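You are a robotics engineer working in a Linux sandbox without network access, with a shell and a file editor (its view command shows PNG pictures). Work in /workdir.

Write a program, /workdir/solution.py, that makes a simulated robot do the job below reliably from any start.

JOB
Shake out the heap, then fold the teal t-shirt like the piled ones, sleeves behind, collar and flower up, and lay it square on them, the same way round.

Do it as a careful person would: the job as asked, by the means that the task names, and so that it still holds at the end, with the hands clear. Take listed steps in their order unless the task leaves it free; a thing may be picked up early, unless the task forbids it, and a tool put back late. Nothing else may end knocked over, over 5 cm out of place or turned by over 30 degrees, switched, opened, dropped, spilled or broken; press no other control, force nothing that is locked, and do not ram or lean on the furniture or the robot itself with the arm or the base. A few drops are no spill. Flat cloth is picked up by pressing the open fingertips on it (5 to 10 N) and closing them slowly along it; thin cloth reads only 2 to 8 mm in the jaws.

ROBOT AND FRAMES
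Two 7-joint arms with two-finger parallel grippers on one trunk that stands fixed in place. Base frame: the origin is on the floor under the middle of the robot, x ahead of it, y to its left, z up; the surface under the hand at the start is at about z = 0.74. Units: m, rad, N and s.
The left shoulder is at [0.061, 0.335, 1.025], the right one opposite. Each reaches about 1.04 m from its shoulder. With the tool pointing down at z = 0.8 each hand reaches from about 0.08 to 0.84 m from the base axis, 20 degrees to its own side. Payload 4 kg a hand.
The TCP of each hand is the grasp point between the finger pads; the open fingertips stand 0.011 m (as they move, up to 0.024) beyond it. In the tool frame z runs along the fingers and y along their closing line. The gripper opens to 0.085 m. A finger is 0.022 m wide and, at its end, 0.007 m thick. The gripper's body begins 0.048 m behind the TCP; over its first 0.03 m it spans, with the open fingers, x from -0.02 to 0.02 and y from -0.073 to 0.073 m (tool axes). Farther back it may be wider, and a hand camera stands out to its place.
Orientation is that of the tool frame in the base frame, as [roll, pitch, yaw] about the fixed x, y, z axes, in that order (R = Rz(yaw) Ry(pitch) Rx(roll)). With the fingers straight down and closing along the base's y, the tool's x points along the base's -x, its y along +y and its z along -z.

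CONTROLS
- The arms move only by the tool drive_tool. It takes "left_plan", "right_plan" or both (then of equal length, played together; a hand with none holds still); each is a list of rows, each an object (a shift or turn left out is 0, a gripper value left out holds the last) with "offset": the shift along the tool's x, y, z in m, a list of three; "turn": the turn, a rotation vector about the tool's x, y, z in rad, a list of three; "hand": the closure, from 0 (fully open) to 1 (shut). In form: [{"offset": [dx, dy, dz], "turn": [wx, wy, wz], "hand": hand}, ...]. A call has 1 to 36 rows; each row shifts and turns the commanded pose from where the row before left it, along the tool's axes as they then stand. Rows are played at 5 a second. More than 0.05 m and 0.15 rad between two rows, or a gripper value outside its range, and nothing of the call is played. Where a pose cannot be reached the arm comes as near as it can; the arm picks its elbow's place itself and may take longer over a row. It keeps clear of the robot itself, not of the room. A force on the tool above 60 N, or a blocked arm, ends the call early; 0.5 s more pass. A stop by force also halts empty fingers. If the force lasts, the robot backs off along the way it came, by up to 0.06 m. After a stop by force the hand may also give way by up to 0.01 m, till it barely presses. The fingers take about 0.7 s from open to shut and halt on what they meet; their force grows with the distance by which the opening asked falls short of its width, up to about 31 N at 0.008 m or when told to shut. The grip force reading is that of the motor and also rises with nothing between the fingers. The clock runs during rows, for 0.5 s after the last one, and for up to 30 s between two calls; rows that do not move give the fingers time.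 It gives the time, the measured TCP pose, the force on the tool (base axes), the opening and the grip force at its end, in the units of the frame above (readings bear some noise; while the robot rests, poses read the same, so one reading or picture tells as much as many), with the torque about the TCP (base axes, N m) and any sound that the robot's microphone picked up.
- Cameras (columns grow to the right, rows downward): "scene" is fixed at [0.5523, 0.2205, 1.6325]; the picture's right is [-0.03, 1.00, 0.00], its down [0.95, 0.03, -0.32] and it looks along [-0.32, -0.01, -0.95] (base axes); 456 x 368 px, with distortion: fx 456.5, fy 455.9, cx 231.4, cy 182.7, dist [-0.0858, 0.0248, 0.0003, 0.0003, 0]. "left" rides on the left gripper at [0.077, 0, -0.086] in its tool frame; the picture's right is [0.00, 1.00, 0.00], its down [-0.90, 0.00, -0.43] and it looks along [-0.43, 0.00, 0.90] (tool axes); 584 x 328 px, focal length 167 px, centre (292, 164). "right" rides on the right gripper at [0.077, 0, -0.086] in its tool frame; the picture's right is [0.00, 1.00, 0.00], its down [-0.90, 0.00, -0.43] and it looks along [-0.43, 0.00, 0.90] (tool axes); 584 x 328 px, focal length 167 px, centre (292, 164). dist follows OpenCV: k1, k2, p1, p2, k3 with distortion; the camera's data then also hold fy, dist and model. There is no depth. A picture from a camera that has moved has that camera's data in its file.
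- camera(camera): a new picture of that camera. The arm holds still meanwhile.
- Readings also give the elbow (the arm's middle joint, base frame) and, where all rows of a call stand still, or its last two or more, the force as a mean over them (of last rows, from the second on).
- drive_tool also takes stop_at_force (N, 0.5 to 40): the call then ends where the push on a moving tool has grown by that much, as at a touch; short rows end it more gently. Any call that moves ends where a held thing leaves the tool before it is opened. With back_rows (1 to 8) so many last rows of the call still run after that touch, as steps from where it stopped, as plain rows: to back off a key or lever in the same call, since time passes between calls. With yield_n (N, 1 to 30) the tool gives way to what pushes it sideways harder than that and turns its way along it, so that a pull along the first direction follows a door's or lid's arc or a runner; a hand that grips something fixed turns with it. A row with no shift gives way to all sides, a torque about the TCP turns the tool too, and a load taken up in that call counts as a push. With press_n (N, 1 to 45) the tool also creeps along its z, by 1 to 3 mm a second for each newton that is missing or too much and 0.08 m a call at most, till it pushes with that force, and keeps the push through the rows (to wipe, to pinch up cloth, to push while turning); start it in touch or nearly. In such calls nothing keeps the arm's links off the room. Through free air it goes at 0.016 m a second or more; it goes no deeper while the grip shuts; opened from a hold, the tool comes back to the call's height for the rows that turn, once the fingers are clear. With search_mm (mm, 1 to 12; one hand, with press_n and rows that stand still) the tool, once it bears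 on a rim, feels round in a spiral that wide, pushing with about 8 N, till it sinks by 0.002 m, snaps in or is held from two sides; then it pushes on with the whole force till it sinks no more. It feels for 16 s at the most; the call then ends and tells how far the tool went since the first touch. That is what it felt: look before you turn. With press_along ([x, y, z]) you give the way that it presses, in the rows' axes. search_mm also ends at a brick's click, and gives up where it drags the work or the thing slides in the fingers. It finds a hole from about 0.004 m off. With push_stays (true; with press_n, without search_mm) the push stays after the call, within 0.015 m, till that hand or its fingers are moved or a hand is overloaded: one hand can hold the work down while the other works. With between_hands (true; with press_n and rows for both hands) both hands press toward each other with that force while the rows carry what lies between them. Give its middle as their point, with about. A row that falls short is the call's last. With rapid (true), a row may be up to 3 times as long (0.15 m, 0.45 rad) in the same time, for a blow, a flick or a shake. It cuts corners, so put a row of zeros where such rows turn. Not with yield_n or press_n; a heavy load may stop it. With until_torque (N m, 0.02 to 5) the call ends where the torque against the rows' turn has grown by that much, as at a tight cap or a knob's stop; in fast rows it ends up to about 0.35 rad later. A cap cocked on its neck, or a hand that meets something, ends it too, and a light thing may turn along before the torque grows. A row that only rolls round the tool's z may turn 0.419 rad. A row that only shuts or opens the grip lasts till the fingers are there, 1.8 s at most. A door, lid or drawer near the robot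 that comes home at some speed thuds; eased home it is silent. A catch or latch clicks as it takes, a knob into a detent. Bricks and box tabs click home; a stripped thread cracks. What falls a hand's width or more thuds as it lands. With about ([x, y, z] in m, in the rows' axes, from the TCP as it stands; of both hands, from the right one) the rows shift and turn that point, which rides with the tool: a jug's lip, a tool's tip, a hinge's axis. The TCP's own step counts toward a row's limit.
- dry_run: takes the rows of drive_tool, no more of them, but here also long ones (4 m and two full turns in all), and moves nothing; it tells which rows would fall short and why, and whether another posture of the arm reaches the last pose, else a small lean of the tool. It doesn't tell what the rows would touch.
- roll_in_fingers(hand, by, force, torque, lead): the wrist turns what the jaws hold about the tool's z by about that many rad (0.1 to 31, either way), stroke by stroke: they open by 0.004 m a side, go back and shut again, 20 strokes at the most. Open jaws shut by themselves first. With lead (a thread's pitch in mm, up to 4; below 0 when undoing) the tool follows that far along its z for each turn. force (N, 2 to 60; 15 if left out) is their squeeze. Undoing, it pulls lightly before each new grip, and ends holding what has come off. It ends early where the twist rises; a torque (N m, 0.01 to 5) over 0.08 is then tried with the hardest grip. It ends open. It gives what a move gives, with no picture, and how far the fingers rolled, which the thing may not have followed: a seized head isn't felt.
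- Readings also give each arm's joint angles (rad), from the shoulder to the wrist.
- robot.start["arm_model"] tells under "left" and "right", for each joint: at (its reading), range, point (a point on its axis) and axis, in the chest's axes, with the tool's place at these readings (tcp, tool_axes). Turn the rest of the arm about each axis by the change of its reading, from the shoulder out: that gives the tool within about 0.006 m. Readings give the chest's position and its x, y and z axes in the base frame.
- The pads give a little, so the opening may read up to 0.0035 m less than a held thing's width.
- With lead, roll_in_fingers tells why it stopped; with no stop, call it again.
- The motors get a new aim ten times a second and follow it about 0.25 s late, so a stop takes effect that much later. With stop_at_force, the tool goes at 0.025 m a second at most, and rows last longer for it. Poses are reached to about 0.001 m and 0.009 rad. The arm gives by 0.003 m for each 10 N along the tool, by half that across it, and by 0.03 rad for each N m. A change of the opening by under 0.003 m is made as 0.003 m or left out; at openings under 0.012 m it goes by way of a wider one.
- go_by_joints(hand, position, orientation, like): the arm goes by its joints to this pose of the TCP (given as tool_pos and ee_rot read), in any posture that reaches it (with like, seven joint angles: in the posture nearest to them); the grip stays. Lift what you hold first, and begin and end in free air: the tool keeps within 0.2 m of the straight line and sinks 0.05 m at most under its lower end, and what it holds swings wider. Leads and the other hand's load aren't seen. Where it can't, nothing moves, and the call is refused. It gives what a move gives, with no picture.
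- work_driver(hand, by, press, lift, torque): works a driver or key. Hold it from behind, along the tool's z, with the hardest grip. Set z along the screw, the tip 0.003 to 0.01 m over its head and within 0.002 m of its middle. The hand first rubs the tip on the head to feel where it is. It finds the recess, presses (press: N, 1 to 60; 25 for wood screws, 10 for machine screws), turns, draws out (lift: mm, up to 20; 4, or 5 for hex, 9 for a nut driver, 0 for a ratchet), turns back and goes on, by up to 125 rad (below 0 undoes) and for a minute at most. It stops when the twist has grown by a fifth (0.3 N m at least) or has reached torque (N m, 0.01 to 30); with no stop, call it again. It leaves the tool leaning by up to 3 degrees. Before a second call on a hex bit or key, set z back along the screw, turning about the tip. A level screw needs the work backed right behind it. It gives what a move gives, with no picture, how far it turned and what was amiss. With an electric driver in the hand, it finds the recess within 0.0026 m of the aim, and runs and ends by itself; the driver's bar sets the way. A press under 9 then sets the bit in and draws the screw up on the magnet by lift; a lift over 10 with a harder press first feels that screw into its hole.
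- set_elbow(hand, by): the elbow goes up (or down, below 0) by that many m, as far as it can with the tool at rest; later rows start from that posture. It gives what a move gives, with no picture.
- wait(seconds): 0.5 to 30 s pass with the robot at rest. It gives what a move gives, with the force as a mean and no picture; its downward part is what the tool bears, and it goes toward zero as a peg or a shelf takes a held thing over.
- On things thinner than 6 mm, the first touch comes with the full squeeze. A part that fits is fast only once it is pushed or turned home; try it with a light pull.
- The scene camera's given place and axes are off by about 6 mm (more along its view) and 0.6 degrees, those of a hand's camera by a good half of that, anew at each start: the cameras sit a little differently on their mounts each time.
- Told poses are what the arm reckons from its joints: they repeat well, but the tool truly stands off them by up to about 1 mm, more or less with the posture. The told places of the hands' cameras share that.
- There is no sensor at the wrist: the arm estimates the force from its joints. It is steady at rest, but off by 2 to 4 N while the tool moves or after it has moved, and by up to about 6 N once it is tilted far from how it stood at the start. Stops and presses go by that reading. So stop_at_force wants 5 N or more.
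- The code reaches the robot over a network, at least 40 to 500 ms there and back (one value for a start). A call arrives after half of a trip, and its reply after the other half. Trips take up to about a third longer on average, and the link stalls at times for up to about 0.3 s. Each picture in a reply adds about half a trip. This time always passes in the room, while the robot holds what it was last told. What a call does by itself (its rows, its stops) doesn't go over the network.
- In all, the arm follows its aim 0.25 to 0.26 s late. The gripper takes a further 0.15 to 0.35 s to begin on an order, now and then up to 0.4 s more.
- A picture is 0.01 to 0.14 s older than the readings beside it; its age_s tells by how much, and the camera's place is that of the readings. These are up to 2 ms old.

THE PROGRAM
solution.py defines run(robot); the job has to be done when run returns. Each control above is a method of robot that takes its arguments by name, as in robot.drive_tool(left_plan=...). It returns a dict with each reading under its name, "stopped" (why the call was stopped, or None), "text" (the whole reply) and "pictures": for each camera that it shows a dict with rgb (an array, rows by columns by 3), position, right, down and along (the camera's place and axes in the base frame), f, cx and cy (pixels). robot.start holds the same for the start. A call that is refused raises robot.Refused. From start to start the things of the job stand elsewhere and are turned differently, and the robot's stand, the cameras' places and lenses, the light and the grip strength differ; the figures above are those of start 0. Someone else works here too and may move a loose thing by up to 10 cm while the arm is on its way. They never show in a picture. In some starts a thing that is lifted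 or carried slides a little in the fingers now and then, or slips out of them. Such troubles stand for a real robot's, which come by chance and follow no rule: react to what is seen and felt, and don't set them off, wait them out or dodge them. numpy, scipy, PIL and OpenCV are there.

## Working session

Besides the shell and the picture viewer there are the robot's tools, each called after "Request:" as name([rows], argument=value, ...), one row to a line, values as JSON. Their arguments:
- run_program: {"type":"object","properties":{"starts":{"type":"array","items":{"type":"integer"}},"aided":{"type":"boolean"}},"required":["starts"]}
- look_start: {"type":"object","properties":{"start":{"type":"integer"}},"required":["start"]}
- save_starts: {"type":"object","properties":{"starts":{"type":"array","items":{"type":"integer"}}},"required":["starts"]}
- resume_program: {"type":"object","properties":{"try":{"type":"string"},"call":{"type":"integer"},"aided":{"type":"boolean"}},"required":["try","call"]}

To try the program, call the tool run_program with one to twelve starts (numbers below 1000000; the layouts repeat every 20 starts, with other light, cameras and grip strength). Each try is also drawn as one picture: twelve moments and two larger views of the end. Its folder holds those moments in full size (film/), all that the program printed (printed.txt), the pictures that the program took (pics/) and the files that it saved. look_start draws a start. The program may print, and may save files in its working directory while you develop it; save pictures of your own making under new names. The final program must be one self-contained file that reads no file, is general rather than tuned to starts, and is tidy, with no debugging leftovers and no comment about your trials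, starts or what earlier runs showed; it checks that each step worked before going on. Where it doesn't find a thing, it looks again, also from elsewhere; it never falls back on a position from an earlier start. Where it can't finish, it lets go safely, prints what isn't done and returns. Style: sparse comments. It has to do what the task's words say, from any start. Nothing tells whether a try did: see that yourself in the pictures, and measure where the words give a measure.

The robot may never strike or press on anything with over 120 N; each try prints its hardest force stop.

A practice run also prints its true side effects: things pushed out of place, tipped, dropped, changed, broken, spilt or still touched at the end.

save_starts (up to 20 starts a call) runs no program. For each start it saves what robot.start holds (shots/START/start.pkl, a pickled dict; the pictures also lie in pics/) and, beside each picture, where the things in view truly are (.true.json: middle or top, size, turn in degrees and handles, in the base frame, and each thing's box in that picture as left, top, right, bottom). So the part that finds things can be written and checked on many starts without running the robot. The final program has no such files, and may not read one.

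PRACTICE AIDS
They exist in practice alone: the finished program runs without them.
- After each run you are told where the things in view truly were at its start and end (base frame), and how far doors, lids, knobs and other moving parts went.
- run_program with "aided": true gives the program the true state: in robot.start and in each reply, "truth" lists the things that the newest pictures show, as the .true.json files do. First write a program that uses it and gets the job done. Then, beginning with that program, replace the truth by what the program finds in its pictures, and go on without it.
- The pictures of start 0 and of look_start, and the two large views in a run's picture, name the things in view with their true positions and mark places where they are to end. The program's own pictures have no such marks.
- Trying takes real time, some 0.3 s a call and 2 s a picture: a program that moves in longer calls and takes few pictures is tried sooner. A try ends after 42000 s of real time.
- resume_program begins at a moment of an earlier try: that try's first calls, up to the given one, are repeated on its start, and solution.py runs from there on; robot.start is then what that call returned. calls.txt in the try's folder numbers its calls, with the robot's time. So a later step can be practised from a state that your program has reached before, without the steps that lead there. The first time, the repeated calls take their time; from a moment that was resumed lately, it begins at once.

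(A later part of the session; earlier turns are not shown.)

Request:
run_program(starts=[0,1,2,3,4,5,6,7,8,9,14,19], aided=true)

```text
start 0: the program ran to its end; ended at 13 s after 9 calls; force stops 0; side effects: none; picture: runs/004_start0/film.png
truly, at the start (base frame, m): teal t-shirt middle [0.435, 0.339, 0.775], its own corners (two of the hem, then the upper outer ends) [[0.442, 0.383, 0.741], [0.462, 0.333, 0.742], [0.445, 0.223, 0.741], [0.377, 0.379, 0.741]], the middle of its top edge [0.434, 0.309, 0.797], 18% lying open; folded teal t-shirt middle [0.442, -0.136, 0.78], turned -109.0 degrees; folded teal t-shirt middle [0.436, -0.142, 0.759], turned -111.0 degrees; pile board middle [0.439, -0.14, 0.744], turned -110.0 degrees
truly, at the end (base frame, m): teal t-shirt middle [0.435, 0.339, 0.775], its own corners (two of the hem, then the upper outer ends) [[0.442, 0.383, 0.741], [0.462, 0.333, 0.742], [0.445, 0.223, 0.741], [0.377, 0.379, 0.741]], the middle of its top edge [0.434, 0.309, 0.797], 18% lying open; folded teal t-shirt middle [0.442, -0.136, 0.78], turned -109.0 degrees; folded teal t-shirt middle [0.436, -0.142, 0.759], turned -111.0 degrees; pile board middle [0.439, -0.14, 0.744], turned -110.0 degrees; guest towel middle [0.754, -0.436, 0.756], its own corners [[0.629, -0.364, 0.741], [0.631, -0.535, 0.741], [0.672, -0.55, 0.741], [0.661, -0.346, 0.741]], 30% lying open
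.747], [0.441, 0.219, 0.751]], 'top_z': 0.857, 'own_corners': [[0.442, 0.383, 0.741], [0.462, 0.333, 0.742], [0.445, 0.223, 0.741], [0.377, 0.379, 0.741]], 'lies_open': 0.18, 'neck': [0.434, 0.309, 0.797]}
   truth a {'centre': [0.435, 0.339, 0.775], 'corners': [[0.541, 0.31, 0.742], [0.436, 0.432, 0.747], [0.331, 0.348, 0.747], [0.441, 0.219, 0.751]], 'top_z': 0.857, 'own_corners': [[0.442, 0.383, 0.741], [0.462, 0.333, 0.742], [0.445, 0.223, 0.741], [0.377, 0.379, 0.741]], 'lies_open': 0.18, 'neck': [0.434, 0.309, 0.797]}
[6.1 rt19] low stop=None
    l p=[0.6187, 0.4001, 0.7787] F=[0.1, -0.4, -0.5] w=0.042 g=0.1 q=[-0.48, 1.0, -0.68, 1.38, 0.68, 1.0, -0.5] e=[0.37, 0.5, 1.25]
    r p=[0.4705, -0.1997, 1.0003] F=[-0.5, 0.3, 0.7] w=0.0852 g=0.1 q=[0.82, 0.38, 0.73, 1.62, -0.27, 1.24, 0.11] e=[0.17, -0.22, 1.41]
[8.1 rt23] touch stop=stopped in row 6 (left hand): the force on the tool changed by as much as was asked; the commanded pose now lies on the row's line, as far along as the tool got
    l p=[0.6196, 0.4002, 0.7622] F=[-0.7, 1.1, -1.3] w=0.042 g=0.0 q=[-0.47, 1.03, -0.67, 1.38, 0.69, 0.97, -0.5] e=[0.38, 0.5, 1.25]
    r p=[0.4702, -0.1995, 1.0001] F=[-0.4, -0.1, 0.8] w=0.0852 g=0.0 q=[0.82, 0.38, 0.73, 1.62, -0.27, 1.24, 0.11] e=[0.17, -0.22, 1.41]
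[10.9 rt31] pinch stop=None
    l p=[0.621, 0.4003, 0.7639] F=[-2.4, -0.7, 6.4] w=0.0 g=5.2 q=[-0.46, 1.03, -0.66, 1.38, 0.69, 0.98, -0.5] e=[0.38, 0.5, 1.25]
    r p=[0.47, -0.1997, 1.0001] F=[-0.4, -0.2, 0.7] w=0.0852 g=0.1 q=[0.82, 0.38, 0.73, 1.62, -0.26, 1.24, 0.11] e=[0.17, -0.22, 1.41]
time_s: 10.9
left_tool_pos: [0.621, 0.4003, 0.7639]
left_ee_rot: [3.141, 0.0, 0.143]
left_force: [-2.4, -0.7, 6.4]
left_mean force: [-1.99, -0.22, 6.19]
left_ft_torque: [-0.25, -0.16, -0.01]
left_gripper_width: 0.0
left_gripper_force: 5.2
left_joint angles: [-0.464, 1.026, -0.663, 1.377, 0.689, 0.97
[12.5 rt36] up stop=None
    l p=[0.6196, 0.3998, 0.8948] F=[-0.4, 0.8, -0.4] w=0.0 g=5.6 q=[-0.49, 0.86, -0.75, 1.26, 0.58, 1.24, -0.41] e=[0.33, 0.48, 1.3]
    r p=[0.4702, -0.1995, 1.0] F=[-0.2, -0.6, 0.7] w=0.0852 g=0.1 q=[0.82, 0.38, 0.73, 1.62, -0.26, 1.24, 0.11] e=[0.17, -0.22, 1.41]
   truth b {'centre': [0.435, 0.339, 0.775], 'corners': [[0.541, 0.31, 0.742], [0.436, 0.432, 0.747], [0.331, 0.348, 0.747], [0.441, 0.219, 0.751]], 'top_z': 0.857, 'own_corners': [[0.442, 0.383, 0.741], [0.462, 0.333, 0.742], [0.445, 0.223, 0.741], [0.377, 0.379, 0.741]], 'lies_open': 0.18, 'neck': [0.434, 0.309, 0.797]}
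T1 07:59:27

start 1: the program ran to its end; ended at 18 s after 9 calls; force stops 0; side effects: none; picture: runs/004_start1/film.png
truly, at the start (base frame, m): teal t-shirt middle [0.435, 0.313, 0.775], its own corners (two of the hem, then the upper outer ends) [[0.428, 0.269, 0.741], [0.408, 0.319, 0.742], [0.426, 0.428, 0.741], [0.493, 0.273, 0.741]], the middle of its top edge [0.436, 0.342, 0.797], 18% lying open; folded teal t-shirt middle [0.42, -0.247, 0.78], turned -99.0 degrees; folded teal t-shirt middle [0.417, -0.26, 0.759], turned -102.0 degrees; pile board middle [0.418, -0.252, 0.744], turned -101.0 degrees
truly, at the end (base frame, m): teal t-shirt middle [0.435, 0.313, 0.775], its own corners (two of the hem, then the upper outer ends) [[0.428, 0.269, 0.741], [0.408, 0.319, 0.742], [0.426, 0.428, 0.741], [0.493, 0.273, 0.741]], the middle of its top edge [0.436, 0.342, 0.797], 18% lying open; folded teal t-shirt middle [0.42, -0.247, 0.78], turned -99.0 degrees; folded teal t-shirt middle [0.417, -0.26, 0.759], turned -102.0 degrees; pile board middle [0.418, -0.252, 0.744], turned -101.0 degrees; guest towel middle [0.754, -0.436, 0.756], its own corners [[0.629, -0.364, 0.741], [0.631, -0.535, 0.741], [0.672, -0.55, 0.741], [0.661, -0.346, 0.741]], 30% lying open
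 [0.434, 0.22, 0.747]], 'top_z': 0.857, 'own_corners': [[0.428, 0.269, 0.741], [0.408, 0.319, 0.742], [0.426, 0.428, 0.741], [0.493, 0.273, 0.741]], 'lies_open': 0.18, 'neck': [0.436, 0.342, 0.797]}
   truth a {'centre': [0.435, 0.313, 0.775], 'corners': [[0.539, 0.304, 0.747], [0.429, 0.432, 0.751], [0.329, 0.341, 0.742], [0.434, 0.22, 0.747]], 'top_z': 0.857, 'own_corners': [[0.428, 0.269, 0.741], [0.408, 0.319, 0.742], [0.426, 0.428, 0.741], [0.493, 0.273, 0.741]], 'lies_open': 0.18, 'neck': [0.436, 0.342, 0.797]}
[5.4 rt19] low stop=None
    l p=[0.6198, 0.3996, 0.7796] F=[-2.0, 1.2, -0.1] w=0.0432 g=0.1 q=[-0.47, 0.99, -0.66, 1.38, 0.65, 0.99, -0.47] e=[0.37, 0.49, 1.26]
    r p=[0.4697, -0.1999, 1.0005] F=[1.0, -0.8, 1.0] w=0.0852 g=0.1 q=[0.79, 0.37, 0.68, 1.63, -0.24, 1.23, 0.08] e=[0.17, -0.22, 1.42]
[7.2 rt24] touch stop=stopped in row 5 (left hand): the force on the tool changed by as much as was asked; the commanded pose now lies on the row's line, as far along as the tool got
    l p=[0.62, 0.4007, 0.7625] F=[-1.5, 0.2, 1.5] w=0.0427 g=0.1 q=[-0.45, 1.02, -0.64, 1.38, 0.66, 0.96, -0.48] e=[0.38, 0.49, 1.25]
    r p=[0.4696, -0.1998, 1.0005] F=[0.8, -1.0, 0.7] w=0.0852 g=0.1 q=[0.79, 0.37, 0.68, 1.63, -0.24, 1.23, 0.08] e=[0.17, -0.22, 1.42]
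[16.4 rt47] pinch stop=None
    l p=[0.6207, 0.3994, 0.7642] F=[-3.2, 0.3, 8.4] w=0.0 g=6.3 q=[-0.45, 1.01, -0.63, 1.38, 0.66, 0.96, -0.48] e=[0.38, 0.49, 1.25]
    r p=[0.4695, -0.1999, 1.0005] F=[0.7, -0.9, 0.8] w=0.0852 g=0.1 q=[0.79, 0.37, 0.68, 1.63, -0.24, 1.23, 0.08] e=[0.17, -0.22, 1.42]
time_s: 16.4
left_tool_pos: [0.6207, 0.3994, 0.7642]
left_ee_rot: [-3.14, 0.0, 0.14]
left_force: [-3.2, 0.3, 8.4]
left_mean force: [-2.36, 0.17, 6.92]
left_ft_torque: [-0.4, 0.07, -0.01]
left_gripper_width: 0.0
left_gripper_force: 6.3
left_joint angles: [-0.449, 1.014, -0.632, 1.379, 0.66, 0.962, -0
[17.8 rt51] up stop=None
    l p=[0.6197, 0.4006, 0.8958] F=[-0.1, 0.5, 0.9] w=0.0 g=6.5 q=[-0.48, 0.84, -0.72, 1.27, 0.55, 1.22, -0.4] e=[0.33, 0.48, 1.31]
    r p=[0.4696, -0.1998, 1.0004] F=[0.6, 0.4, 1.1] w=0.0852 g=0.0 q=[0.79, 0.37, 0.68, 1.63, -0.24, 1.23, 0.08] e=[0.17, -0.22, 1.42]
   truth b {'centre': [0.435, 0.313, 0.775], 'corners': [[0.539, 0.304, 0.747], [0.429, 0.432, 0.751], [0.329, 0.341, 0.742], [0.434, 0.22, 0.747]], 'top_z': 0.857, 'own_corners': [[0.428, 0.269, 0.741], [0.408, 0.319, 0.742], [0.426, 0.428, 0.741], [0.493, 0.273, 0.741]], 'lies_open': 0.18, 'neck': [0.436, 0.342, 0.797]}
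T1 07:59:40

start 2: the program ran to its end; ended at 11 s after 9 calls; force stops 0; side effects: none; picture: runs/004_start2/film.png
truly, at the start (base frame, m): teal t-shirt middle [0.435, 0.313, 0.775], its own corners (two of the hem, then the upper outer ends) [[0.428, 0.269, 0.741], [0.408, 0.319, 0.742], [0.426, 0.428, 0.741], [0.493, 0.273, 0.741]], the middle of its top edge [0.436, 0.342, 0.797], 18% lying open; folded teal t-shirt middle [0.445, -0.301, 0.78], turned -86.0 degrees
truly, at the end (base frame, m): teal t-shirt middle [0.435, 0.313, 0.775], its own corners (two of the hem, then the upper outer ends) [[0.428, 0.269, 0.741], [0.408, 0.319, 0.742], [0.426, 0.428, 0.741], [0.493, 0.273, 0.741]], the middle of its top edge [0.436, 0.342, 0.797], 18% lying open; folded teal t-shirt middle [0.445, -0.301, 0.78], turned -86.0 degrees; folded teal t-shirt middle [0.447, -0.307, 0.759], turned -88.0 degrees; pile board middle [0.444, -0.306, 0.744], turned -87.0 degrees; guest towel middle [0.754, -0.436, 0.756], its own corners [[0.629, -0.364, 0.741], [0.631, -0.535, 0.741], [0.672, -0.55, 0.741], [0.661, -0.346, 0.741]], 30% lying open
 [0.434, 0.22, 0.747]], 'top_z': 0.857, 'own_corners': [[0.428, 0.269, 0.741], [0.408, 0.319, 0.742], [0.426, 0.428, 0.741], [0.493, 0.273, 0.741]], 'lies_open': 0.18, 'neck': [0.436, 0.342, 0.797]}
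   truth a {'centre': [0.435, 0.313, 0.775], 'corners': [[0.539, 0.304, 0.747], [0.429, 0.432, 0.751], [0.329, 0.341, 0.742], [0.434, 0.22, 0.747]], 'top_z': 0.857, 'own_corners': [[0.428, 0.269, 0.741], [0.408, 0.319, 0.742], [0.426, 0.428, 0.741], [0.493, 0.273, 0.741]], 'lies_open': 0.18, 'neck': [0.436, 0.342, 0.797]}
[4.9 rt14] low stop=None
    l p=[0.6204, 0.4015, 0.7808] F=[0.0, -0.7, -0.9] w=0.0428 g=0.0 q=[-0.48, 1.0, -0.67, 1.38, 0.67, 0.99, -0.49] e=[0.37, 0.5, 1.26]
    r p=[0.47, -0.1997, 0.9998] F=[0.7, -0.3, -0.7] w=0.0852 g=0.0 q=[0.83, 0.38, 0.74, 1.63, -0.27, 1.24, 0.11] e=[0.17, -0.22, 1.41]
[6.8 rt18] touch stop=stopped in row 6 (left hand): the force on the tool changed by as much as was asked; the commanded pose now lies on the row's line, as far along as the tool got
    l p=[0.6214, 0.4, 0.7621] F=[-0.2, -0.2, 0.0] w=0.0428 g=0.1 q=[-0.46, 1.02, -0.65, 1.38, 0.68, 0.97, -0.5] e=[0.38, 0.49, 1.25]
    r p=[0.4699, -0.1997, 0.9997] F=[0.7, -0.3, -0.8] w=0.0852 g=0.1 q=[0.83, 0.38, 0.74, 1.63, -0.27, 1.24, 0.11] e=[0.17, -0.22, 1.41]
[9.6 rt25] pinch stop=None
    l p=[0.6221, 0.3994, 0.7641] F=[0.1, -0.8, 6.8] w=0.0 g=18.5 q=[-0.46, 1.02, -0.65, 1.38, 0.68, 0.96, -0.49] e=[0.38, 0.49, 1.25]
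    r p=[0.4698, -0.1998, 0.9997] F=[0.6, -0.3, -0.7] w=0.0852 g=0.1 q=[0.83, 0.38, 0.74, 1.63, -0.27, 1.24, 0.11] e=[0.17, -0.22, 1.41]
time_s: 9.6
left_tool_pos: [0.6221, 0.3994, 0.7641]
left_ee_rot: [3.142, -0.004, 0.14]
left_force: [0.1, -0.8, 6.8]
left_mean force: [-0.49, -0.95, 6.42]
left_ft_torque: [-0.16, -0.09, -0.15]
left_gripper_width: 0.0
left_gripper_force: 18.5
left_joint angles: [-0.457, 1.021, -0.651, 1.379, 0.681, 0.
[10.8 rt28] up stop=None
    l p=[0.6185, 0.4001, 0.8955] F=[-1.4, 1.5, -1.1] w=0.0 g=18.6 q=[-0.49, 0.85, -0.74, 1.27, 0.57, 1.23, -0.4] e=[0.33, 0.48, 1.31]
    r p=[0.47, -0.1996, 0.9997] F=[0.7, -1.2, -1.4] w=0.0852 g=0.0 q=[0.83, 0.38, 0.74, 1.63, -0.27, 1.24, 0.11] e=[0.17, -0.22, 1.41]
   truth b {'centre': [0.435, 0.313, 0.775], 'corners': [[0.539, 0.304, 0.747], [0.429, 0.432, 0.751], [0.329, 0.341, 0.742], [0.434, 0.22, 0.747]], 'top_z': 0.857, 'own_corners': [[0.428, 0.269, 0.741], [0.408, 0.319, 0.742], [0.426, 0.428, 0.741], [0.493, 0.273, 0.741]], 'lies_open': 0.18, 'neck': [0.436, 0.342, 0.797]}
T1 07:59:54

start 3: the program ran to its end; ended at 19 s after 9 calls; force stops 0; side effects: none; picture: runs/004_start3/film.png
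truly, at the start (base frame, m): teal t-shirt middle [0.438, 0.335, 0.772], its own corners (two of the hem, then the upper outer ends) [[0.359, 0.331, 0.741], [0.431, 0.34, 0.741], [0.487, 0.237, 0.741], [0.383, 0.412, 0.741]], the middle of its top edge [0.522, 0.313, 0.745], 20% lying open; folded teal t-shirt middle [0.42, -0.251, 0.78], turned -93.0 degrees; folded teal t-shirt middle [0.418, -0.263, 0.759], turned -96.0 degrees; pile board middle [0.418, -0.256, 0.744], turned -95.0 degrees
truly, at the end (base frame, m): teal t-shirt middle [0.438, 0.335, 0.772], its own corners (two of the hem, then the upper outer ends) [[0.359, 0.331, 0.741], [0.431, 0.34, 0.741], [0.487, 0.237, 0.741], [0.383, 0.412, 0.741]], the middle of its top edge [0.522, 0.313, 0.745], 20% lying open; folded teal t-shirt middle [0.42, -0.251, 0.78], turned -93.0 degrees; folded teal t-shirt middle [0.418, -0.263, 0.759], turned -96.0 degrees; pile board middle [0.418, -0.256, 0.744], turned -95.0 degrees; guest towel middle [0.754, -0.436, 0.756], its own corners [[0.629, -0.364, 0.741], [0.631, -0.535, 0.741], [0.672, -0.55, 0.741], [0.661, -0.346, 0.741]], 30% lying open
, 0.744], [0.486, 0.218, 0.748]], 'top_z': 0.851, 'own_corners': [[0.359, 0.331, 0.741], [0.431, 0.34, 0.741], [0.487, 0.237, 0.741], [0.383, 0.412, 0.741]], 'lies_open': 0.2, 'neck': [0.522, 0.313, 0.745]}
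   truth a {'centre': [0.438, 0.335, 0.772], 'corners': [[0.537, 0.291, 0.742], [0.368, 0.435, 0.744], [0.337, 0.386, 0.744], [0.486, 0.218, 0.748]], 'top_z': 0.851, 'own_corners': [[0.359, 0.331, 0.741], [0.431, 0.34, 0.741], [0.487, 0.237, 0.741], [0.383, 0.412, 0.741]], 'lies_open': 0.2, 'neck': [0.522, 0.313, 0.745]}
[7.1 rt23] low stop=None
    l p=[0.6204, 0.4009, 0.7804] F=[-1.1, 0.3, -0.4] w=0.0424 g=0.0 q=[-0.51, 1.03, -0.76, 1.38, 0.76, 1.03, -0.55] e=[0.37, 0.51, 1.25]
    r p=[0.4699, -0.2001, 1.0004] F=[-3.0, 1.8, 1.5] w=0.0853 g=0.0 q=[0.82, 0.38, 0.72, 1.62, -0.26, 1.24, 0.1] e=[0.18, -0.22, 1.41]
[9.2 rt28] touch stop=stopped in row 6 (left hand): the force on the tool changed by as much as was asked; the commanded pose now lies on the row's line, as far along as the tool got
    l p=[0.6205, 0.4001, 0.7623] F=[0.3, 1.0, -0.9] w=0.0424 g=0.1 q=[-0.5, 1.06, -0.74, 1.38, 0.77, 1.01, -0.55] e=[0.38, 0.51, 1.24]
    r p=[0.4698, -0.2001, 1.0004] F=[-2.3, 1.9, 0.4] w=0.0853 g=0.1 q=[0.82, 0.38, 0.72, 1.62, -0.26, 1.24, 0.1] e=[0.17, -0.22, 1.41]
[17.3 rt49] pinch stop=None
    l p=[0.622, 0.401, 0.7642] F=[-1.0, 1.3, 6.4] w=0.0 g=13.7 q=[-0.5, 1.05, -0.74, 1.37, 0.76, 1.01, -0.54] e=[0.38, 0.51, 1.24]
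    r p=[0.4696, -0.2001, 1.0004] F=[-2.1, 1.7, 0.4] w=0.0853 g=0.0 q=[0.82, 0.38, 0.72, 1.62, -0.26, 1.24, 0.1] e=[0.17, -0.22, 1.41]
time_s: 17.3
left_tool_pos: [0.622, 0.401, 0.7642]
left_ee_rot: [3.14, 0.0, 0.145]
left_force: [-1.0, 1.3, 6.4]
left_mean force: [-0.94, 1.13, 6.91]
left_ft_torque: [-0.22, 0.02, -0.01]
left_gripper_width: 0.0
left_gripper_force: 13.7
left_joint angles: [-0.497, 1.052, -0.737, 1.372, 0.759, 1.009, -
[18.8 rt53] up stop=None
    l p=[0.6183, 0.3991, 0.8954] F=[-2.0, 1.8, -0.9] w=0.0 g=12.8 q=[-0.52, 0.88, -0.83, 1.27, 0.64, 1.26, -0.46] e=[0.33, 0.5, 1.3]
    r p=[0.4698, -0.2, 1.0003] F=[-1.8, 1.3, 2.2] w=0.0853 g=0.1 q=[0.82, 0.38, 0.72, 1.62, -0.26, 1.24, 0.1] e=[0.18, -0.22, 1.41]
   truth b {'centre': [0.438, 0.335, 0.772], 'corners': [[0.537, 0.291, 0.742], [0.368, 0.435, 0.744], [0.337, 0.386, 0.744], [0.486, 0.218, 0.748]], 'top_z': 0.851, 'own_corners': [[0.359, 0.331, 0.741], [0.431, 0.34, 0.741], [0.487, 0.237, 0.741], [0.383, 0.412, 0.741]], 'lies_open': 0.2, 'neck': [0.522, 0.313, 0.745]}
T1 07:59:45

start 4: the program ran to its end; ended at 13 s after 9 calls; force stops 0; side effects: none; picture: runs/004_start4/film.png
truly, at the start (base frame, m): teal t-shirt middle [0.435, 0.313, 0.775], its own corners (two of the hem, then the upper outer ends) [[0.428, 0.269, 0.741], [0.408, 0.319, 0.742], [0.426, 0.428, 0.741], [0.493, 0.273, 0.741]], the middle of its top edge [0.436, 0.342, 0.797], 18% lying open; folded teal t-shirt middle [0.46, -0.196, 0.78], turned -86.0 degrees; folded teal t-shirt middle [0.462, -0.202, 0.759], turned -88.0 degrees; pile board middle [0.459, -0.201, 0.744], turned -87.0 degrees
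truly, at the end (base frame, m): teal t-shirt middle [0.435, 0.313, 0.775], its own corners (two of the hem, then the upper outer ends) [[0.428, 0.269, 0.741], [0.408, 0.319, 0.742], [0.426, 0.428, 0.741], [0.493, 0.273, 0.741]], the middle of its top edge [0.436, 0.342, 0.797], 18% lying open; folded teal t-shirt middle [0.46, -0.196, 0.78], turned -86.0 degrees; folded teal t-shirt middle [0.462, -0.202, 0.759], turned -88.0 degrees; pile board middle [0.459, -0.201, 0.744], turned -87.0 degrees; guest towel middle [0.754, -0.436, 0.756], its own corners [[0.629, -0.364, 0.741], [0.631, -0.535, 0.741], [0.672, -0.55, 0.741], [0.661, -0.346, 0.741]], 30% lying open
[0.434, 0.22, 0.747]], 'top_z': 0.857, 'own_corners': [[0.428, 0.269, 0.741], [0.408, 0.319, 0.742], [0.426, 0.428, 0.741], [0.493, 0.273, 0.741]], 'lies_open': 0.18, 'neck': [0.436, 0.342, 0.797]}
   truth a {'centre': [0.435, 0.313, 0.775], 'corners': [[0.539, 0.304, 0.747], [0.429, 0.432, 0.751], [0.329, 0.341, 0.742], [0.434, 0.22, 0.747]], 'top_z': 0.857, 'own_corners': [[0.428, 0.269, 0.741], [0.408, 0.319, 0.742], [0.426, 0.428, 0.741], [0.493, 0.273, 0.741]], 'lies_open': 0.18, 'neck': [0.436, 0.342, 0.797]}
[5.7 rt20] low stop=None
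    l p=[0.6205, 0.3985, 0.7794] F=[0.7, 0.1, 0.9] w=0.0424 g=0.1 q=[-0.45, 0.98, -0.62, 1.38, 0.62, 0.97, -0.45] e=[0.37, 0.49, 1.26]
    r p=[0.4699, -0.1993, 1.0005] F=[0.1, 0.0, 0.1] w=0.0853 g=0.1 q=[0.82, 0.38, 0.73, 1.62, -0.26, 1.24, 0.1] e=[0.17, -0.22, 1.41]
[7.5 rt24] touch stop=stopped in row 6 (left hand): the force on the tool changed by as much as was asked; the commanded pose now lies on the row's line, as far along as the tool got
    l p=[0.6201, 0.3985, 0.7622] F=[-0.8, -0.1, 2.8] w=0.0424 g=0.0 q=[-0.44, 1.01, -0.6, 1.38, 0.63, 0.95, -0.46] e=[0.38, 0.48, 1.25]
    r p=[0.4698, -0.1994, 1.0005] F=[0.0, -0.4, -0.1] w=0.0853 g=0.2 q=[0.82, 0.38, 0.73, 1.62, -0.26, 1.24, 0.1] e=[0.17, -0.22, 1.41]
[11.3 rt34] pinch stop=None
    l p=[0.6212, 0.3978, 0.7638] F=[0.0, -2.2, 6.8] w=0.0 g=31.6 q=[-0.43, 1.0, -0.6, 1.38, 0.63, 0.95, -0.46] e=[0.38, 0.48, 1.25]
    r p=[0.4697, -0.1995, 1.0005] F=[0.0, -0.3, -0.2] w=0.0853 g=0.1 q=[0.82, 0.38, 0.73, 1.62, -0.26, 1.24, 0.1] e=[0.17, -0.22, 1.41]
time_s: 11.3
left_tool_pos: [0.6212, 0.3978, 0.7638]
left_ee_rot: [-3.14, 0.0, 0.141]
left_force: [0.0, -2.2, 6.8]
left_mean force: [-0.58, -0.51, 6.68]
left_ft_torque: [0.09, -0.2, -0.06]
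left_gripper_width: 0.0
left_gripper_force: 31.6
left_joint angles: [-0.431, 1.005, -0.599, 1.381, 0.627, 0.948
[12.6 rt39] up stop=None
    l p=[0.6185, 0.4015, 0.8961] F=[0.0, -1.9, 1.0] w=0.0 g=31.4 q=[-0.47, 0.83, -0.69, 1.27, 0.52, 1.22, -0.37] e=[0.33, 0.48, 1.31]
    r p=[0.4698, -0.1994, 1.0004] F=[-0.8, -0.2, -0.2] w=0.0853 g=0.1 q=[0.82, 0.38, 0.73, 1.62, -0.26, 1.24, 0.1] e=[0.17, -0.22, 1.41]
   truth b {'centre': [0.435, 0.313, 0.775], 'corners': [[0.539, 0.304, 0.747], [0.429, 0.432, 0.751], [0.329, 0.341, 0.742], [0.434, 0.22, 0.747]], 'top_z': 0.857, 'own_corners': [[0.428, 0.269, 0.741], [0.408, 0.319, 0.742], [0.426, 0.428, 0.741], [0.493, 0.273, 0.741]], 'lies_open': 0.18, 'neck': [0.436, 0.342, 0.797]}
T1 07:59:26

start 5: the program ran to its end; ended at 20 s after 9 calls; force stops 0; side effects: none; picture: runs/004_start5/film.png
truly, at the start (base frame, m): teal t-shirt middle [0.438, 0.335, 0.772], its own corners (two of the hem, then the upper outer ends) [[0.359, 0.331, 0.741], [0.431, 0.34, 0.741], [0.487, 0.237, 0.741], [0.383, 0.412, 0.741]], the middle of its top edge [0.522, 0.313, 0.745], 20% lying open; folded teal t-shirt middle [0.461, -0.135, 0.78], turned -102.0 degrees; folded teal t-shirt middle [0.458, -0.146, 0.759], turned -105.0 degrees; pile board middle [0.459, -0.14, 0.744], turned -104.0 degrees
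truly, at the end (base frame, m): teal t-shirt middle [0.438, 0.335, 0.772], its own corners (two of the hem, then the upper outer ends) [[0.359, 0.331, 0.741], [0.431, 0.34, 0.741], [0.487, 0.237, 0.741], [0.383, 0.412, 0.741]], the middle of its top edge [0.522, 0.313, 0.745], 20% lying open; folded teal t-shirt middle [0.461, -0.135, 0.78], turned -102.0 degrees; folded teal t-shirt middle [0.458, -0.146, 0.759], turned -105.0 degrees; pile board middle [0.459, -0.14, 0.744], turned -104.0 degrees; guest towel middle [0.754, -0.436, 0.756], its own corners [[0.629, -0.364, 0.741], [0.631, -0.535, 0.741], [0.672, -0.55, 0.741], [0.661, -0.346, 0.741]], 30% lying open
, 0.744], [0.486, 0.218, 0.748]], 'top_z': 0.851, 'own_corners': [[0.359, 0.331, 0.741], [0.431, 0.34, 0.741], [0.487, 0.237, 0.741], [0.383, 0.412, 0.741]], 'lies_open': 0.2, 'neck': [0.522, 0.313, 0.745]}
   truth a {'centre': [0.438, 0.335, 0.772], 'corners': [[0.537, 0.291, 0.742], [0.368, 0.435, 0.744], [0.337, 0.386, 0.744], [0.486, 0.218, 0.748]], 'top_z': 0.851, 'own_corners': [[0.359, 0.331, 0.741], [0.431, 0.34, 0.741], [0.487, 0.237, 0.741], [0.383, 0.412, 0.741]], 'lies_open': 0.2, 'neck': [0.522, 0.313, 0.745]}
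[6.8 rt18] low stop=None
    l p=[0.6196, 0.4012, 0.7806] F=[-0.4, -0.9, 0.3] w=0.0423 g=0.0 q=[-0.45, 0.98, -0.61, 1.38, 0.62, 0.97, -0.45] e=[0.37, 0.48, 1.26]
    r p=[0.4703, -0.1998, 1.0001] F=[-2.4, 0.6, -0.8] w=0.0851 g=0.0 q=[0.8, 0.38, 0.71, 1.62, -0.26, 1.24, 0.1] e=[0.17, -0.22, 1.41]
[9.0 rt23] touch stop=stopped in row 6 (left hand): the force on the tool changed by as much as was asked; the commanded pose now lies on the row's line, as far along as the tool got
    l p=[0.6193, 0.3996, 0.7622] F=[0.0, -0.5, 1.9] w=0.0423 g=0.3 q=[-0.44, 1.0, -0.59, 1.38, 0.62, 0.95, -0.46] e=[0.38, 0.48, 1.25]
    r p=[0.4702, -0.1998, 1.0] F=[-2.4, 0.3, -1.0] w=0.0851 g=0.1 q=[0.8, 0.38, 0.71, 1.62, -0.26, 1.24, 0.1] e=[0.17, -0.22, 1.41]
[17.8 rt42] pinch stop=None
    l p=[0.6212, 0.3999, 0.7641] F=[-1.2, 0.0, 7.8] w=0.0 g=1.4 q=[-0.43, 1.0, -0.59, 1.38, 0.62, 0.94, -0.46] e=[0.38, 0.48, 1.25]
    r p=[0.47, -0.1999, 1.0001] F=[-2.5, 0.3, -1.1] w=0.0851 g=0.1 q=[0.8, 0.38, 0.71, 1.62, -0.26, 1.24, 0.1] e=[0.17, -0.22, 1.41]
time_s: 17.8
left_tool_pos: [0.6212, 0.3999, 0.7641]
left_ee_rot: [3.142, -0.002, 0.147]
left_force: [-1.2, 0.0, 7.8]
left_mean force: [-0.65, -0.17, 6.91]
left_ft_torque: [0.06, -0.05, -0.02]
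left_gripper_width: 0.0
left_gripper_force: 1.4
left_joint angles: [-0.431, 1.002, -0.588, 1.381, 0.616, 0.
[19.4 rt47] up stop=None
    l p=[0.6192, 0.4002, 0.8952] F=[0.2, -0.1, -1.5] w=0.0 g=0.8 q=[-0.46, 0.83, -0.67, 1.27, 0.51, 1.22, -0.36] e=[0.33, 0.47, 1.31]
    r p=[0.4703, -0.1998, 0.9999] F=[-2.3, 0.5, -1.3] w=0.0851 g=0.0 q=[0.8, 0.38, 0.71, 1.62, -0.26, 1.24, 0.1] e=[0.17, -0.22, 1.41]
   truth b {'centre': [0.438, 0.335, 0.772], 'corners': [[0.537, 0.291, 0.742], [0.368, 0.435, 0.744], [0.337, 0.386, 0.744], [0.486, 0.218, 0.748]], 'top_z': 0.851, 'own_corners': [[0.359, 0.331, 0.741], [0.431, 0.34, 0.741], [0.487, 0.237, 0.741], [0.383, 0.412, 0.741]], 'lies_open': 0.2, 'neck': [0.522, 0.313, 0.745]}
T1 08:00:18

start 6: the program ran to its end; ended at 11 s after 9 calls; force stops 0; side effects: none; picture: runs/004_start6/film.png
truly, at the start (base frame, m): teal t-shirt middle [0.435, 0.339, 0.775], its own corners (two of the hem, then the upper outer ends) [[0.442, 0.383, 0.741], [0.462, 0.333, 0.742], [0.445, 0.223, 0.741], [0.377, 0.379, 0.741]], the middle of its top edge [0.434, 0.309, 0.797], 18% lying open; folded teal t-shirt middle [0.467, -0.148, 0.78], turned -107.0 degrees; folded teal t-shirt middle [0.463, -0.155, 0.759], turned -109.0 degrees; pile board middle [0.465, -0.152, 0.744], turned -108.0 degrees
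truly, at the end (base frame, m): teal t-shirt middle [0.435, 0.339, 0.775], its own corners (two of the hem, then the upper outer ends) [[0.442, 0.383, 0.741], [0.462, 0.333, 0.742], [0.445, 0.223, 0.741], [0.377, 0.379, 0.741]], the middle of its top edge [0.434, 0.309, 0.797], 18% lying open; folded teal t-shirt middle [0.467, -0.148, 0.78], turned -107.0 degrees; folded teal t-shirt middle [0.463, -0.155, 0.759], turned -109.0 degrees; pile board middle [0.465, -0.152, 0.744], turned -108.0 degrees; guest towel middle [0.754, -0.436, 0.756], its own corners [[0.629, -0.364, 0.741], [0.631, -0.535, 0.741], [0.672, -0.55, 0.741], [0.661, -0.346, 0.741]], 30% lying open
], [0.441, 0.219, 0.751]], 'top_z': 0.857, 'own_corners': [[0.442, 0.383, 0.741], [0.462, 0.333, 0.742], [0.445, 0.223, 0.741], [0.377, 0.379, 0.741]], 'lies_open': 0.18, 'neck': [0.434, 0.309, 0.797]}
   truth a {'centre': [0.435, 0.339, 0.775], 'corners': [[0.541, 0.31, 0.742], [0.436, 0.432, 0.747], [0.331, 0.348, 0.747], [0.441, 0.219, 0.751]], 'top_z': 0.857, 'own_corners': [[0.442, 0.383, 0.741], [0.462, 0.333, 0.742], [0.445, 0.223, 0.741], [0.377, 0.379, 0.741]], 'lies_open': 0.18, 'neck': [0.434, 0.309, 0.797]}
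[5.0 rt14] low stop=None
    l p=[0.6192, 0.4012, 0.7799] F=[-1.2, -0.5, -0.5] w=0.0428 g=0.1 q=[-0.44, 0.98, -0.6, 1.38, 0.61, 0.98, -0.45] e=[0.37, 0.48, 1.26]
    r p=[0.4701, -0.2, 1.0003] F=[1.0, -1.0, 0.6] w=0.0852 g=0.0 q=[0.78, 0.37, 0.67, 1.62, -0.24, 1.24, 0.08] e=[0.18, -0.23, 1.42]
[6.7 rt17] touch stop=stopped in row 6 (left hand): the force on the tool changed by as much as was asked; the commanded pose now lies on the row's line, as far along as the tool got
    l p=[0.6202, 0.4002, 0.7622] F=[-1.9, 0.3, 1.6] w=0.0424 g=0.1 q=[-0.43, 1.0, -0.58, 1.38, 0.62, 0.94, -0.46] e=[0.38, 0.48, 1.25]
    r p=[0.4699, -0.2, 1.0003] F=[0.8, -1.1, 0.9] w=0.0852 g=0.0 q=[0.78, 0.37, 0.67, 1.62, -0.24, 1.24, 0.08] e=[0.18, -0.23, 1.42]
[10.0 rt25] pinch stop=None
    l p=[0.6213, 0.4012, 0.7639] F=[-1.4, 0.1, 6.1] w=0.0 g=21.6 q=[-0.43, 1.0, -0.59, 1.38, 0.62, 0.94, -0.45] e=[0.38, 0.48, 1.25]
    r p=[0.4698, -0.2, 1.0003] F=[0.9, -1.1, 0.8] w=0.0852 g=0.0 q=[0.78, 0.37, 0.67, 1.62, -0.24, 1.24, 0.08] e=[0.18, -0.23, 1.42]
time_s: 10.0
left_tool_pos: [0.6213, 0.4012, 0.7639]
left_ee_rot: [3.142, -0.006, 0.141]
left_force: [-1.4, 0.1, 6.1]
left_mean force: [-2.16, -0.58, 6.39]
left_ft_torque: [0.06, -0.14, -0.2]
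left_gripper_width: 0.0
left_gripper_force: 21.6
left_joint angles: [-0.433, 1.0, -0.588, 1.382, 0.616, 0.93
[11.2 rt29] up stop=None
    l p=[0.6191, 0.3996, 0.8962] F=[-1.2, -0.4, -1.5] w=0.0 g=21.3 q=[-0.46, 0.83, -0.67, 1.27, 0.51, 1.21, -0.37] e=[0.33, 0.47, 1.31]
    r p=[0.4699, -0.1998, 1.0002] F=[1.4, -0.9, 1.1] w=0.0852 g=0.1 q=[0.78, 0.37, 0.67, 1.62, -0.24, 1.24, 0.08] e=[0.18, -0.23, 1.42]
   truth b {'centre': [0.435, 0.339, 0.775], 'corners': [[0.541, 0.31, 0.742], [0.436, 0.432, 0.747], [0.331, 0.348, 0.747], [0.441, 0.219, 0.751]], 'top_z': 0.857, 'own_corners': [[0.442, 0.383, 0.741], [0.462, 0.333, 0.742], [0.445, 0.223, 0.741], [0.377, 0.379, 0.741]], 'lies_open': 0.18, 'neck': [0.434, 0.309, 0.797]}
T1 07:59:57

start 7: the program ran to its end; ended at 23 s after 9 calls; force stops 0; side effects: none; picture: runs/004_start7/film.png
truly, at the start (base frame, m): teal t-shirt middle [0.432, 0.317, 0.772], its own corners (two of the hem, then the upper outer ends) [[0.511, 0.321, 0.741], [0.439, 0.312, 0.741], [0.383, 0.415, 0.741], [0.487, 0.24, 0.741]], the middle of its top edge [0.348, 0.339, 0.745], 20% lying open; folded teal t-shirt middle [0.422, -0.227, 0.78], turned -88.0 degrees; folded teal t-shirt middle [0.422, -0.235, 0.759], turned -91.0 degrees; pile board middle [0.421, -0.232, 0.744], turned -89.0 degrees
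truly, at the end (base frame, m): teal t-shirt middle [0.432, 0.317, 0.772], its own corners (two of the hem, then the upper outer ends) [[0.511, 0.321, 0.741], [0.439, 0.312, 0.741], [0.383, 0.415, 0.741], [0.487, 0.24, 0.741]], the middle of its top edge [0.348, 0.339, 0.745], 20% lying open; folded teal t-shirt middle [0.422, -0.227, 0.78], turned -88.0 degrees; folded teal t-shirt middle [0.422, -0.235, 0.759], turned -91.0 degrees; pile board middle [0.421, -0.232, 0.744], turned -89.0 degrees; guest towel middle [0.754, -0.436, 0.756], its own corners [[0.629, -0.364, 0.741], [0.631, -0.535, 0.741], [0.672, -0.55, 0.741], [0.661, -0.346, 0.741]], 30% lying open
361, 0.742], [0.503, 0.217, 0.744]], 'top_z': 0.851, 'own_corners': [[0.511, 0.321, 0.741], [0.439, 0.312, 0.741], [0.383, 0.415, 0.741], [0.487, 0.24, 0.741]], 'lies_open': 0.2, 'neck': [0.348, 0.339, 0.745]}
   truth a {'centre': [0.432, 0.317, 0.772], 'corners': [[0.533, 0.265, 0.744], [0.385, 0.434, 0.748], [0.334, 0.361, 0.742], [0.503, 0.217, 0.744]], 'top_z': 0.851, 'own_corners': [[0.511, 0.321, 0.741], [0.439, 0.312, 0.741], [0.383, 0.415, 0.741], [0.487, 0.24, 0.741]], 'lies_open': 0.2, 'neck': [0.348, 0.339, 0.745]}
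[5.5 rt19] low stop=None
    l p=[0.6197, 0.4005, 0.7804] F=[0.0, -0.6, -0.7] w=0.0423 g=0.1 q=[-0.53, 1.05, -0.82, 1.37, 0.81, 1.06, -0.57] e=[0.37, 0.52, 1.24]
    r p=[0.4699, -0.1997, 1.0004] F=[1.2, 0.6, 0.4] w=0.0852 g=0.0 q=[0.8, 0.38, 0.7, 1.62, -0.25, 1.24, 0.09] e=[0.17, -0.22, 1.41]
[7.5 rt24] touch stop=stopped in row 7 (left hand): the force on the tool changed by as much as was asked; the commanded pose now lies on the row's line, as far along as the tool got
    l p=[0.6195, 0.3996, 0.7622] F=[-1.0, 0.9, 0.1] w=0.0423 g=0.4 q=[-0.52, 1.07, -0.79, 1.38, 0.82, 1.03, -0.58] e=[0.38, 0.52, 1.23]
    r p=[0.4699, -0.1997, 1.0004] F=[0.4, 0.9, 0.0] w=0.0852 g=0.1 q=[0.8, 0.38, 0.7, 1.62, -0.25, 1.24, 0.09] e=[0.17, -0.22, 1.42]
[20.7 rt58] pinch stop=None
    l p=[0.6212, 0.4005, 0.764] F=[-0.8, -1.3, 7.1] w=0.0 g=3.7 q=[-0.52, 1.07, -0.79, 1.37, 0.82, 1.03, -0.57] e=[0.38, 0.52, 1.23]
    r p=[0.4698, -0.1998, 1.0004] F=[0.3, 0.8, -0.1] w=0.0852 g=0.0 q=[0.8, 0.38, 0.7, 1.62, -0.25, 1.24, 0.09] e=[0.17, -0.22, 1.42]
time_s: 20.7
left_tool_pos: [0.6212, 0.4005, 0.764]
left_ee_rot: [-3.14, 0.0, 0.145]
left_force: [-0.8, -1.3, 7.1]
left_mean force: [-0.96, -0.86, 7.02]
left_ft_torque: [-0.11, -0.02, -0.17]
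left_gripper_width: 0.0
left_gripper_force: 3.7
left_joint angles: [-0.517, 1.072, -0.791, 1.374, 0.815, 1.03
[22.7 rt64] up stop=None
    l p=[0.6185, 0.4, 0.8928] F=[1.4, -0.9, -0.2] w=0.0 g=3.9 q=[-0.54, 0.9, -0.88, 1.26, 0.68, 1.28, -0.47] e=[0.34, 0.5, 1.29]
    r p=[0.4699, -0.1997, 1.0004] F=[0.4, -0.1, -0.4] w=0.0852 g=0.1 q=[0.8, 0.38, 0.7, 1.62, -0.25, 1.24, 0.09] e=[0.17, -0.22, 1.42]
   truth b {'centre': [0.432, 0.317, 0.772], 'corners': [[0.533, 0.265, 0.744], [0.385, 0.434, 0.748], [0.334, 0.361, 0.742], [0.503, 0.217, 0.744]], 'top_z': 0.851, 'own_corners': [[0.511, 0.321, 0.741], [0.439, 0.312, 0.741], [0.383, 0.415, 0.741], [0.487, 0.24, 0.741]], 'lies_open': 0.2, 'neck': [0.348, 0.339, 0.745]}
T1 07:59:50

start 8: the program ran to its end; ended at 17 s after 9 calls; force stops 0; side effects: none; picture: runs/004_start8/film.png
truly, at the start (base frame, m): teal t-shirt middle [0.435, 0.339, 0.775], its own corners (two of the hem, then the upper outer ends) [[0.442, 0.383, 0.741], [0.462, 0.333, 0.742], [0.445, 0.223, 0.741], [0.377, 0.379, 0.741]], the middle of its top edge [0.434, 0.309, 0.797], 18% lying open; folded teal t-shirt middle [0.406, -0.191, 0.78], turned -87.0 degrees; folded teal t-shirt middle [0.407, -0.198, 0.759], turned -89.0 degrees; pile board middle [0.405, -0.196, 0.744], turned -88.0 degrees
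truly, at the end (base frame, m): teal t-shirt middle [0.435, 0.339, 0.775], its own corners (two of the hem, then the upper outer ends) [[0.442, 0.383, 0.741], [0.462, 0.333, 0.742], [0.445, 0.223, 0.741], [0.377, 0.379, 0.741]], the middle of its top edge [0.434, 0.309, 0.797], 18% lying open; folded teal t-shirt middle [0.406, -0.191, 0.78], turned -87.0 degrees; folded teal t-shirt middle [0.407, -0.198, 0.759], turned -89.0 degrees; pile board middle [0.405, -0.196, 0.744], turned -88.0 degrees; guest towel middle [0.754, -0.436, 0.756], its own corners [[0.629, -0.364, 0.741], [0.631, -0.535, 0.741], [0.672, -0.55, 0.741], [0.661, -0.346, 0.741]], 30% lying open
47], [0.441, 0.219, 0.751]], 'top_z': 0.857, 'own_corners': [[0.442, 0.383, 0.741], [0.462, 0.333, 0.742], [0.445, 0.223, 0.741], [0.377, 0.379, 0.741]], 'lies_open': 0.18, 'neck': [0.434, 0.309, 0.797]}
   truth a {'centre': [0.435, 0.339, 0.775], 'corners': [[0.541, 0.31, 0.742], [0.436, 0.432, 0.747], [0.331, 0.348, 0.747], [0.441, 0.219, 0.751]], 'top_z': 0.857, 'own_corners': [[0.442, 0.383, 0.741], [0.462, 0.333, 0.742], [0.445, 0.223, 0.741], [0.377, 0.379, 0.741]], 'lies_open': 0.18, 'neck': [0.434, 0.309, 0.797]}
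[5.2 rt15] low stop=None
    l p=[0.6192, 0.3998, 0.7792] F=[-0.1, -0.5, -0.6] w=0.0432 g=0.0 q=[-0.44, 0.98, -0.6, 1.37, 0.59, 0.98, -0.43] e=[0.37, 0.48, 1.26]
    r p=[0.4701, -0.2006, 1.0001] F=[-1.6, 0.0, 1.2] w=0.0852 g=0.1 q=[0.85, 0.39, 0.78, 1.63, -0.29, 1.24, 0.13] e=[0.17, -0.21, 1.41]
[6.9 rt19] touch stop=stopped in row 6 (left hand): the force on the tool changed by as much as was asked; the commanded pose now lies on the row's line, as far along as the tool got
    l p=[0.6195, 0.3998, 0.7617] F=[0.7, -0.8, 0.7] w=0.0432 g=0.2 q=[-0.43, 1.0, -0.57, 1.38, 0.6, 0.94, -0.44] e=[0.38, 0.48, 1.25]
    r p=[0.47, -0.2006, 1.0] F=[-1.6, -0.1, 1.2] w=0.0852 g=0.0 q=[0.85, 0.39, 0.78, 1.63, -0.29, 1.24, 0.13] e=[0.17, -0.21, 1.41]
[15.1 rt36] pinch stop=None
    l p=[0.6205, 0.4008, 0.7638] F=[-0.5, 0.8, 6.4] w=0.0 g=4.0 q=[-0.42, 0.99, -0.57, 1.39, 0.6, 0.93, -0.45] e=[0.38, 0.48, 1.26]
    r p=[0.4699, -0.2007, 1.0001] F=[-1.6, 0.0, 1.2] w=0.0852 g=0.0 q=[0.85, 0.39, 0.78, 1.63, -0.29, 1.24, 0.13] e=[0.17, -0.21, 1.41]
time_s: 15.1
left_tool_pos: [0.6205, 0.4008, 0.7638]
left_ee_rot: [-3.14, -0.007, 0.147]
left_force: [-0.5, 0.8, 6.4]
left_mean force: [-0.65, 0.34, 6.77]
left_ft_torque: [0.13, 0.36, -0.05]
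left_gripper_width: 0.0
left_gripper_force: 4.0
left_joint angles: [-0.422, 0.993, -0.567, 1.391, 0.6, 0.927,
[16.4 rt40] up stop=None
    l p=[0.6196, 0.3998, 0.8948] F=[-0.7, -0.5, -1.4] w=0.0 g=4.4 q=[-0.45, 0.83, -0.66, 1.26, 0.5, 1.22, -0.36] e=[0.33, 0.47, 1.31]
    r p=[0.4701, -0.2005, 1.0] F=[-0.9, 0.0, 1.5] w=0.0852 g=0.1 q=[0.85, 0.39, 0.78, 1.63, -0.29, 1.24, 0.13] e=[0.17, -0.21, 1.41]
   truth b {'centre': [0.435, 0.339, 0.775], 'corners': [[0.541, 0.31, 0.742], [0.436, 0.432, 0.747], [0.331, 0.348, 0.747], [0.441, 0.219, 0.751]], 'top_z': 0.857, 'own_corners': [[0.442, 0.383, 0.741], [0.462, 0.333, 0.742], [0.445, 0.223, 0.741], [0.377, 0.379, 0.741]], 'lies_open': 0.18, 'neck': [0.434, 0.309, 0.797]}
T1 08:00:11

start 9: the program ran to its end; ended at 17 s after 9 calls; force stops 0; side effects: none; picture: runs/004_start9/film.png
truly, at the start (base frame, m): teal t-shirt middle [0.438, 0.335, 0.772], its own corners (two of the hem, then the upper outer ends) [[0.359, 0.331, 0.741], [0.431, 0.34, 0.741], [0.487, 0.237, 0.741], [0.383, 0.412, 0.741]], the middle of its top edge [0.522, 0.313, 0.745], 20% lying open
truly, at the end (base frame, m): teal t-shirt middle [0.438, 0.335, 0.772], its own corners (two of the hem, then the upper outer ends) [[0.359, 0.331, 0.741], [0.431, 0.34, 0.741], [0.487, 0.237, 0.741], [0.383, 0.412, 0.741]], the middle of its top edge [0.522, 0.313, 0.745], 20% lying open; folded teal t-shirt middle [0.426, -0.308, 0.78], turned -97.0 degrees; folded teal t-shirt middle [0.423, -0.322, 0.759], turned -99.0 degrees; pile board middle [0.424, -0.313, 0.744], turned -98.0 degrees; guest towel middle [0.754, -0.436, 0.756], its own corners [[0.629, -0.364, 0.741], [0.631, -0.535, 0.741], [0.672, -0.55,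 0.741], [0.661, -0.346, 0.741]], 30% lying open
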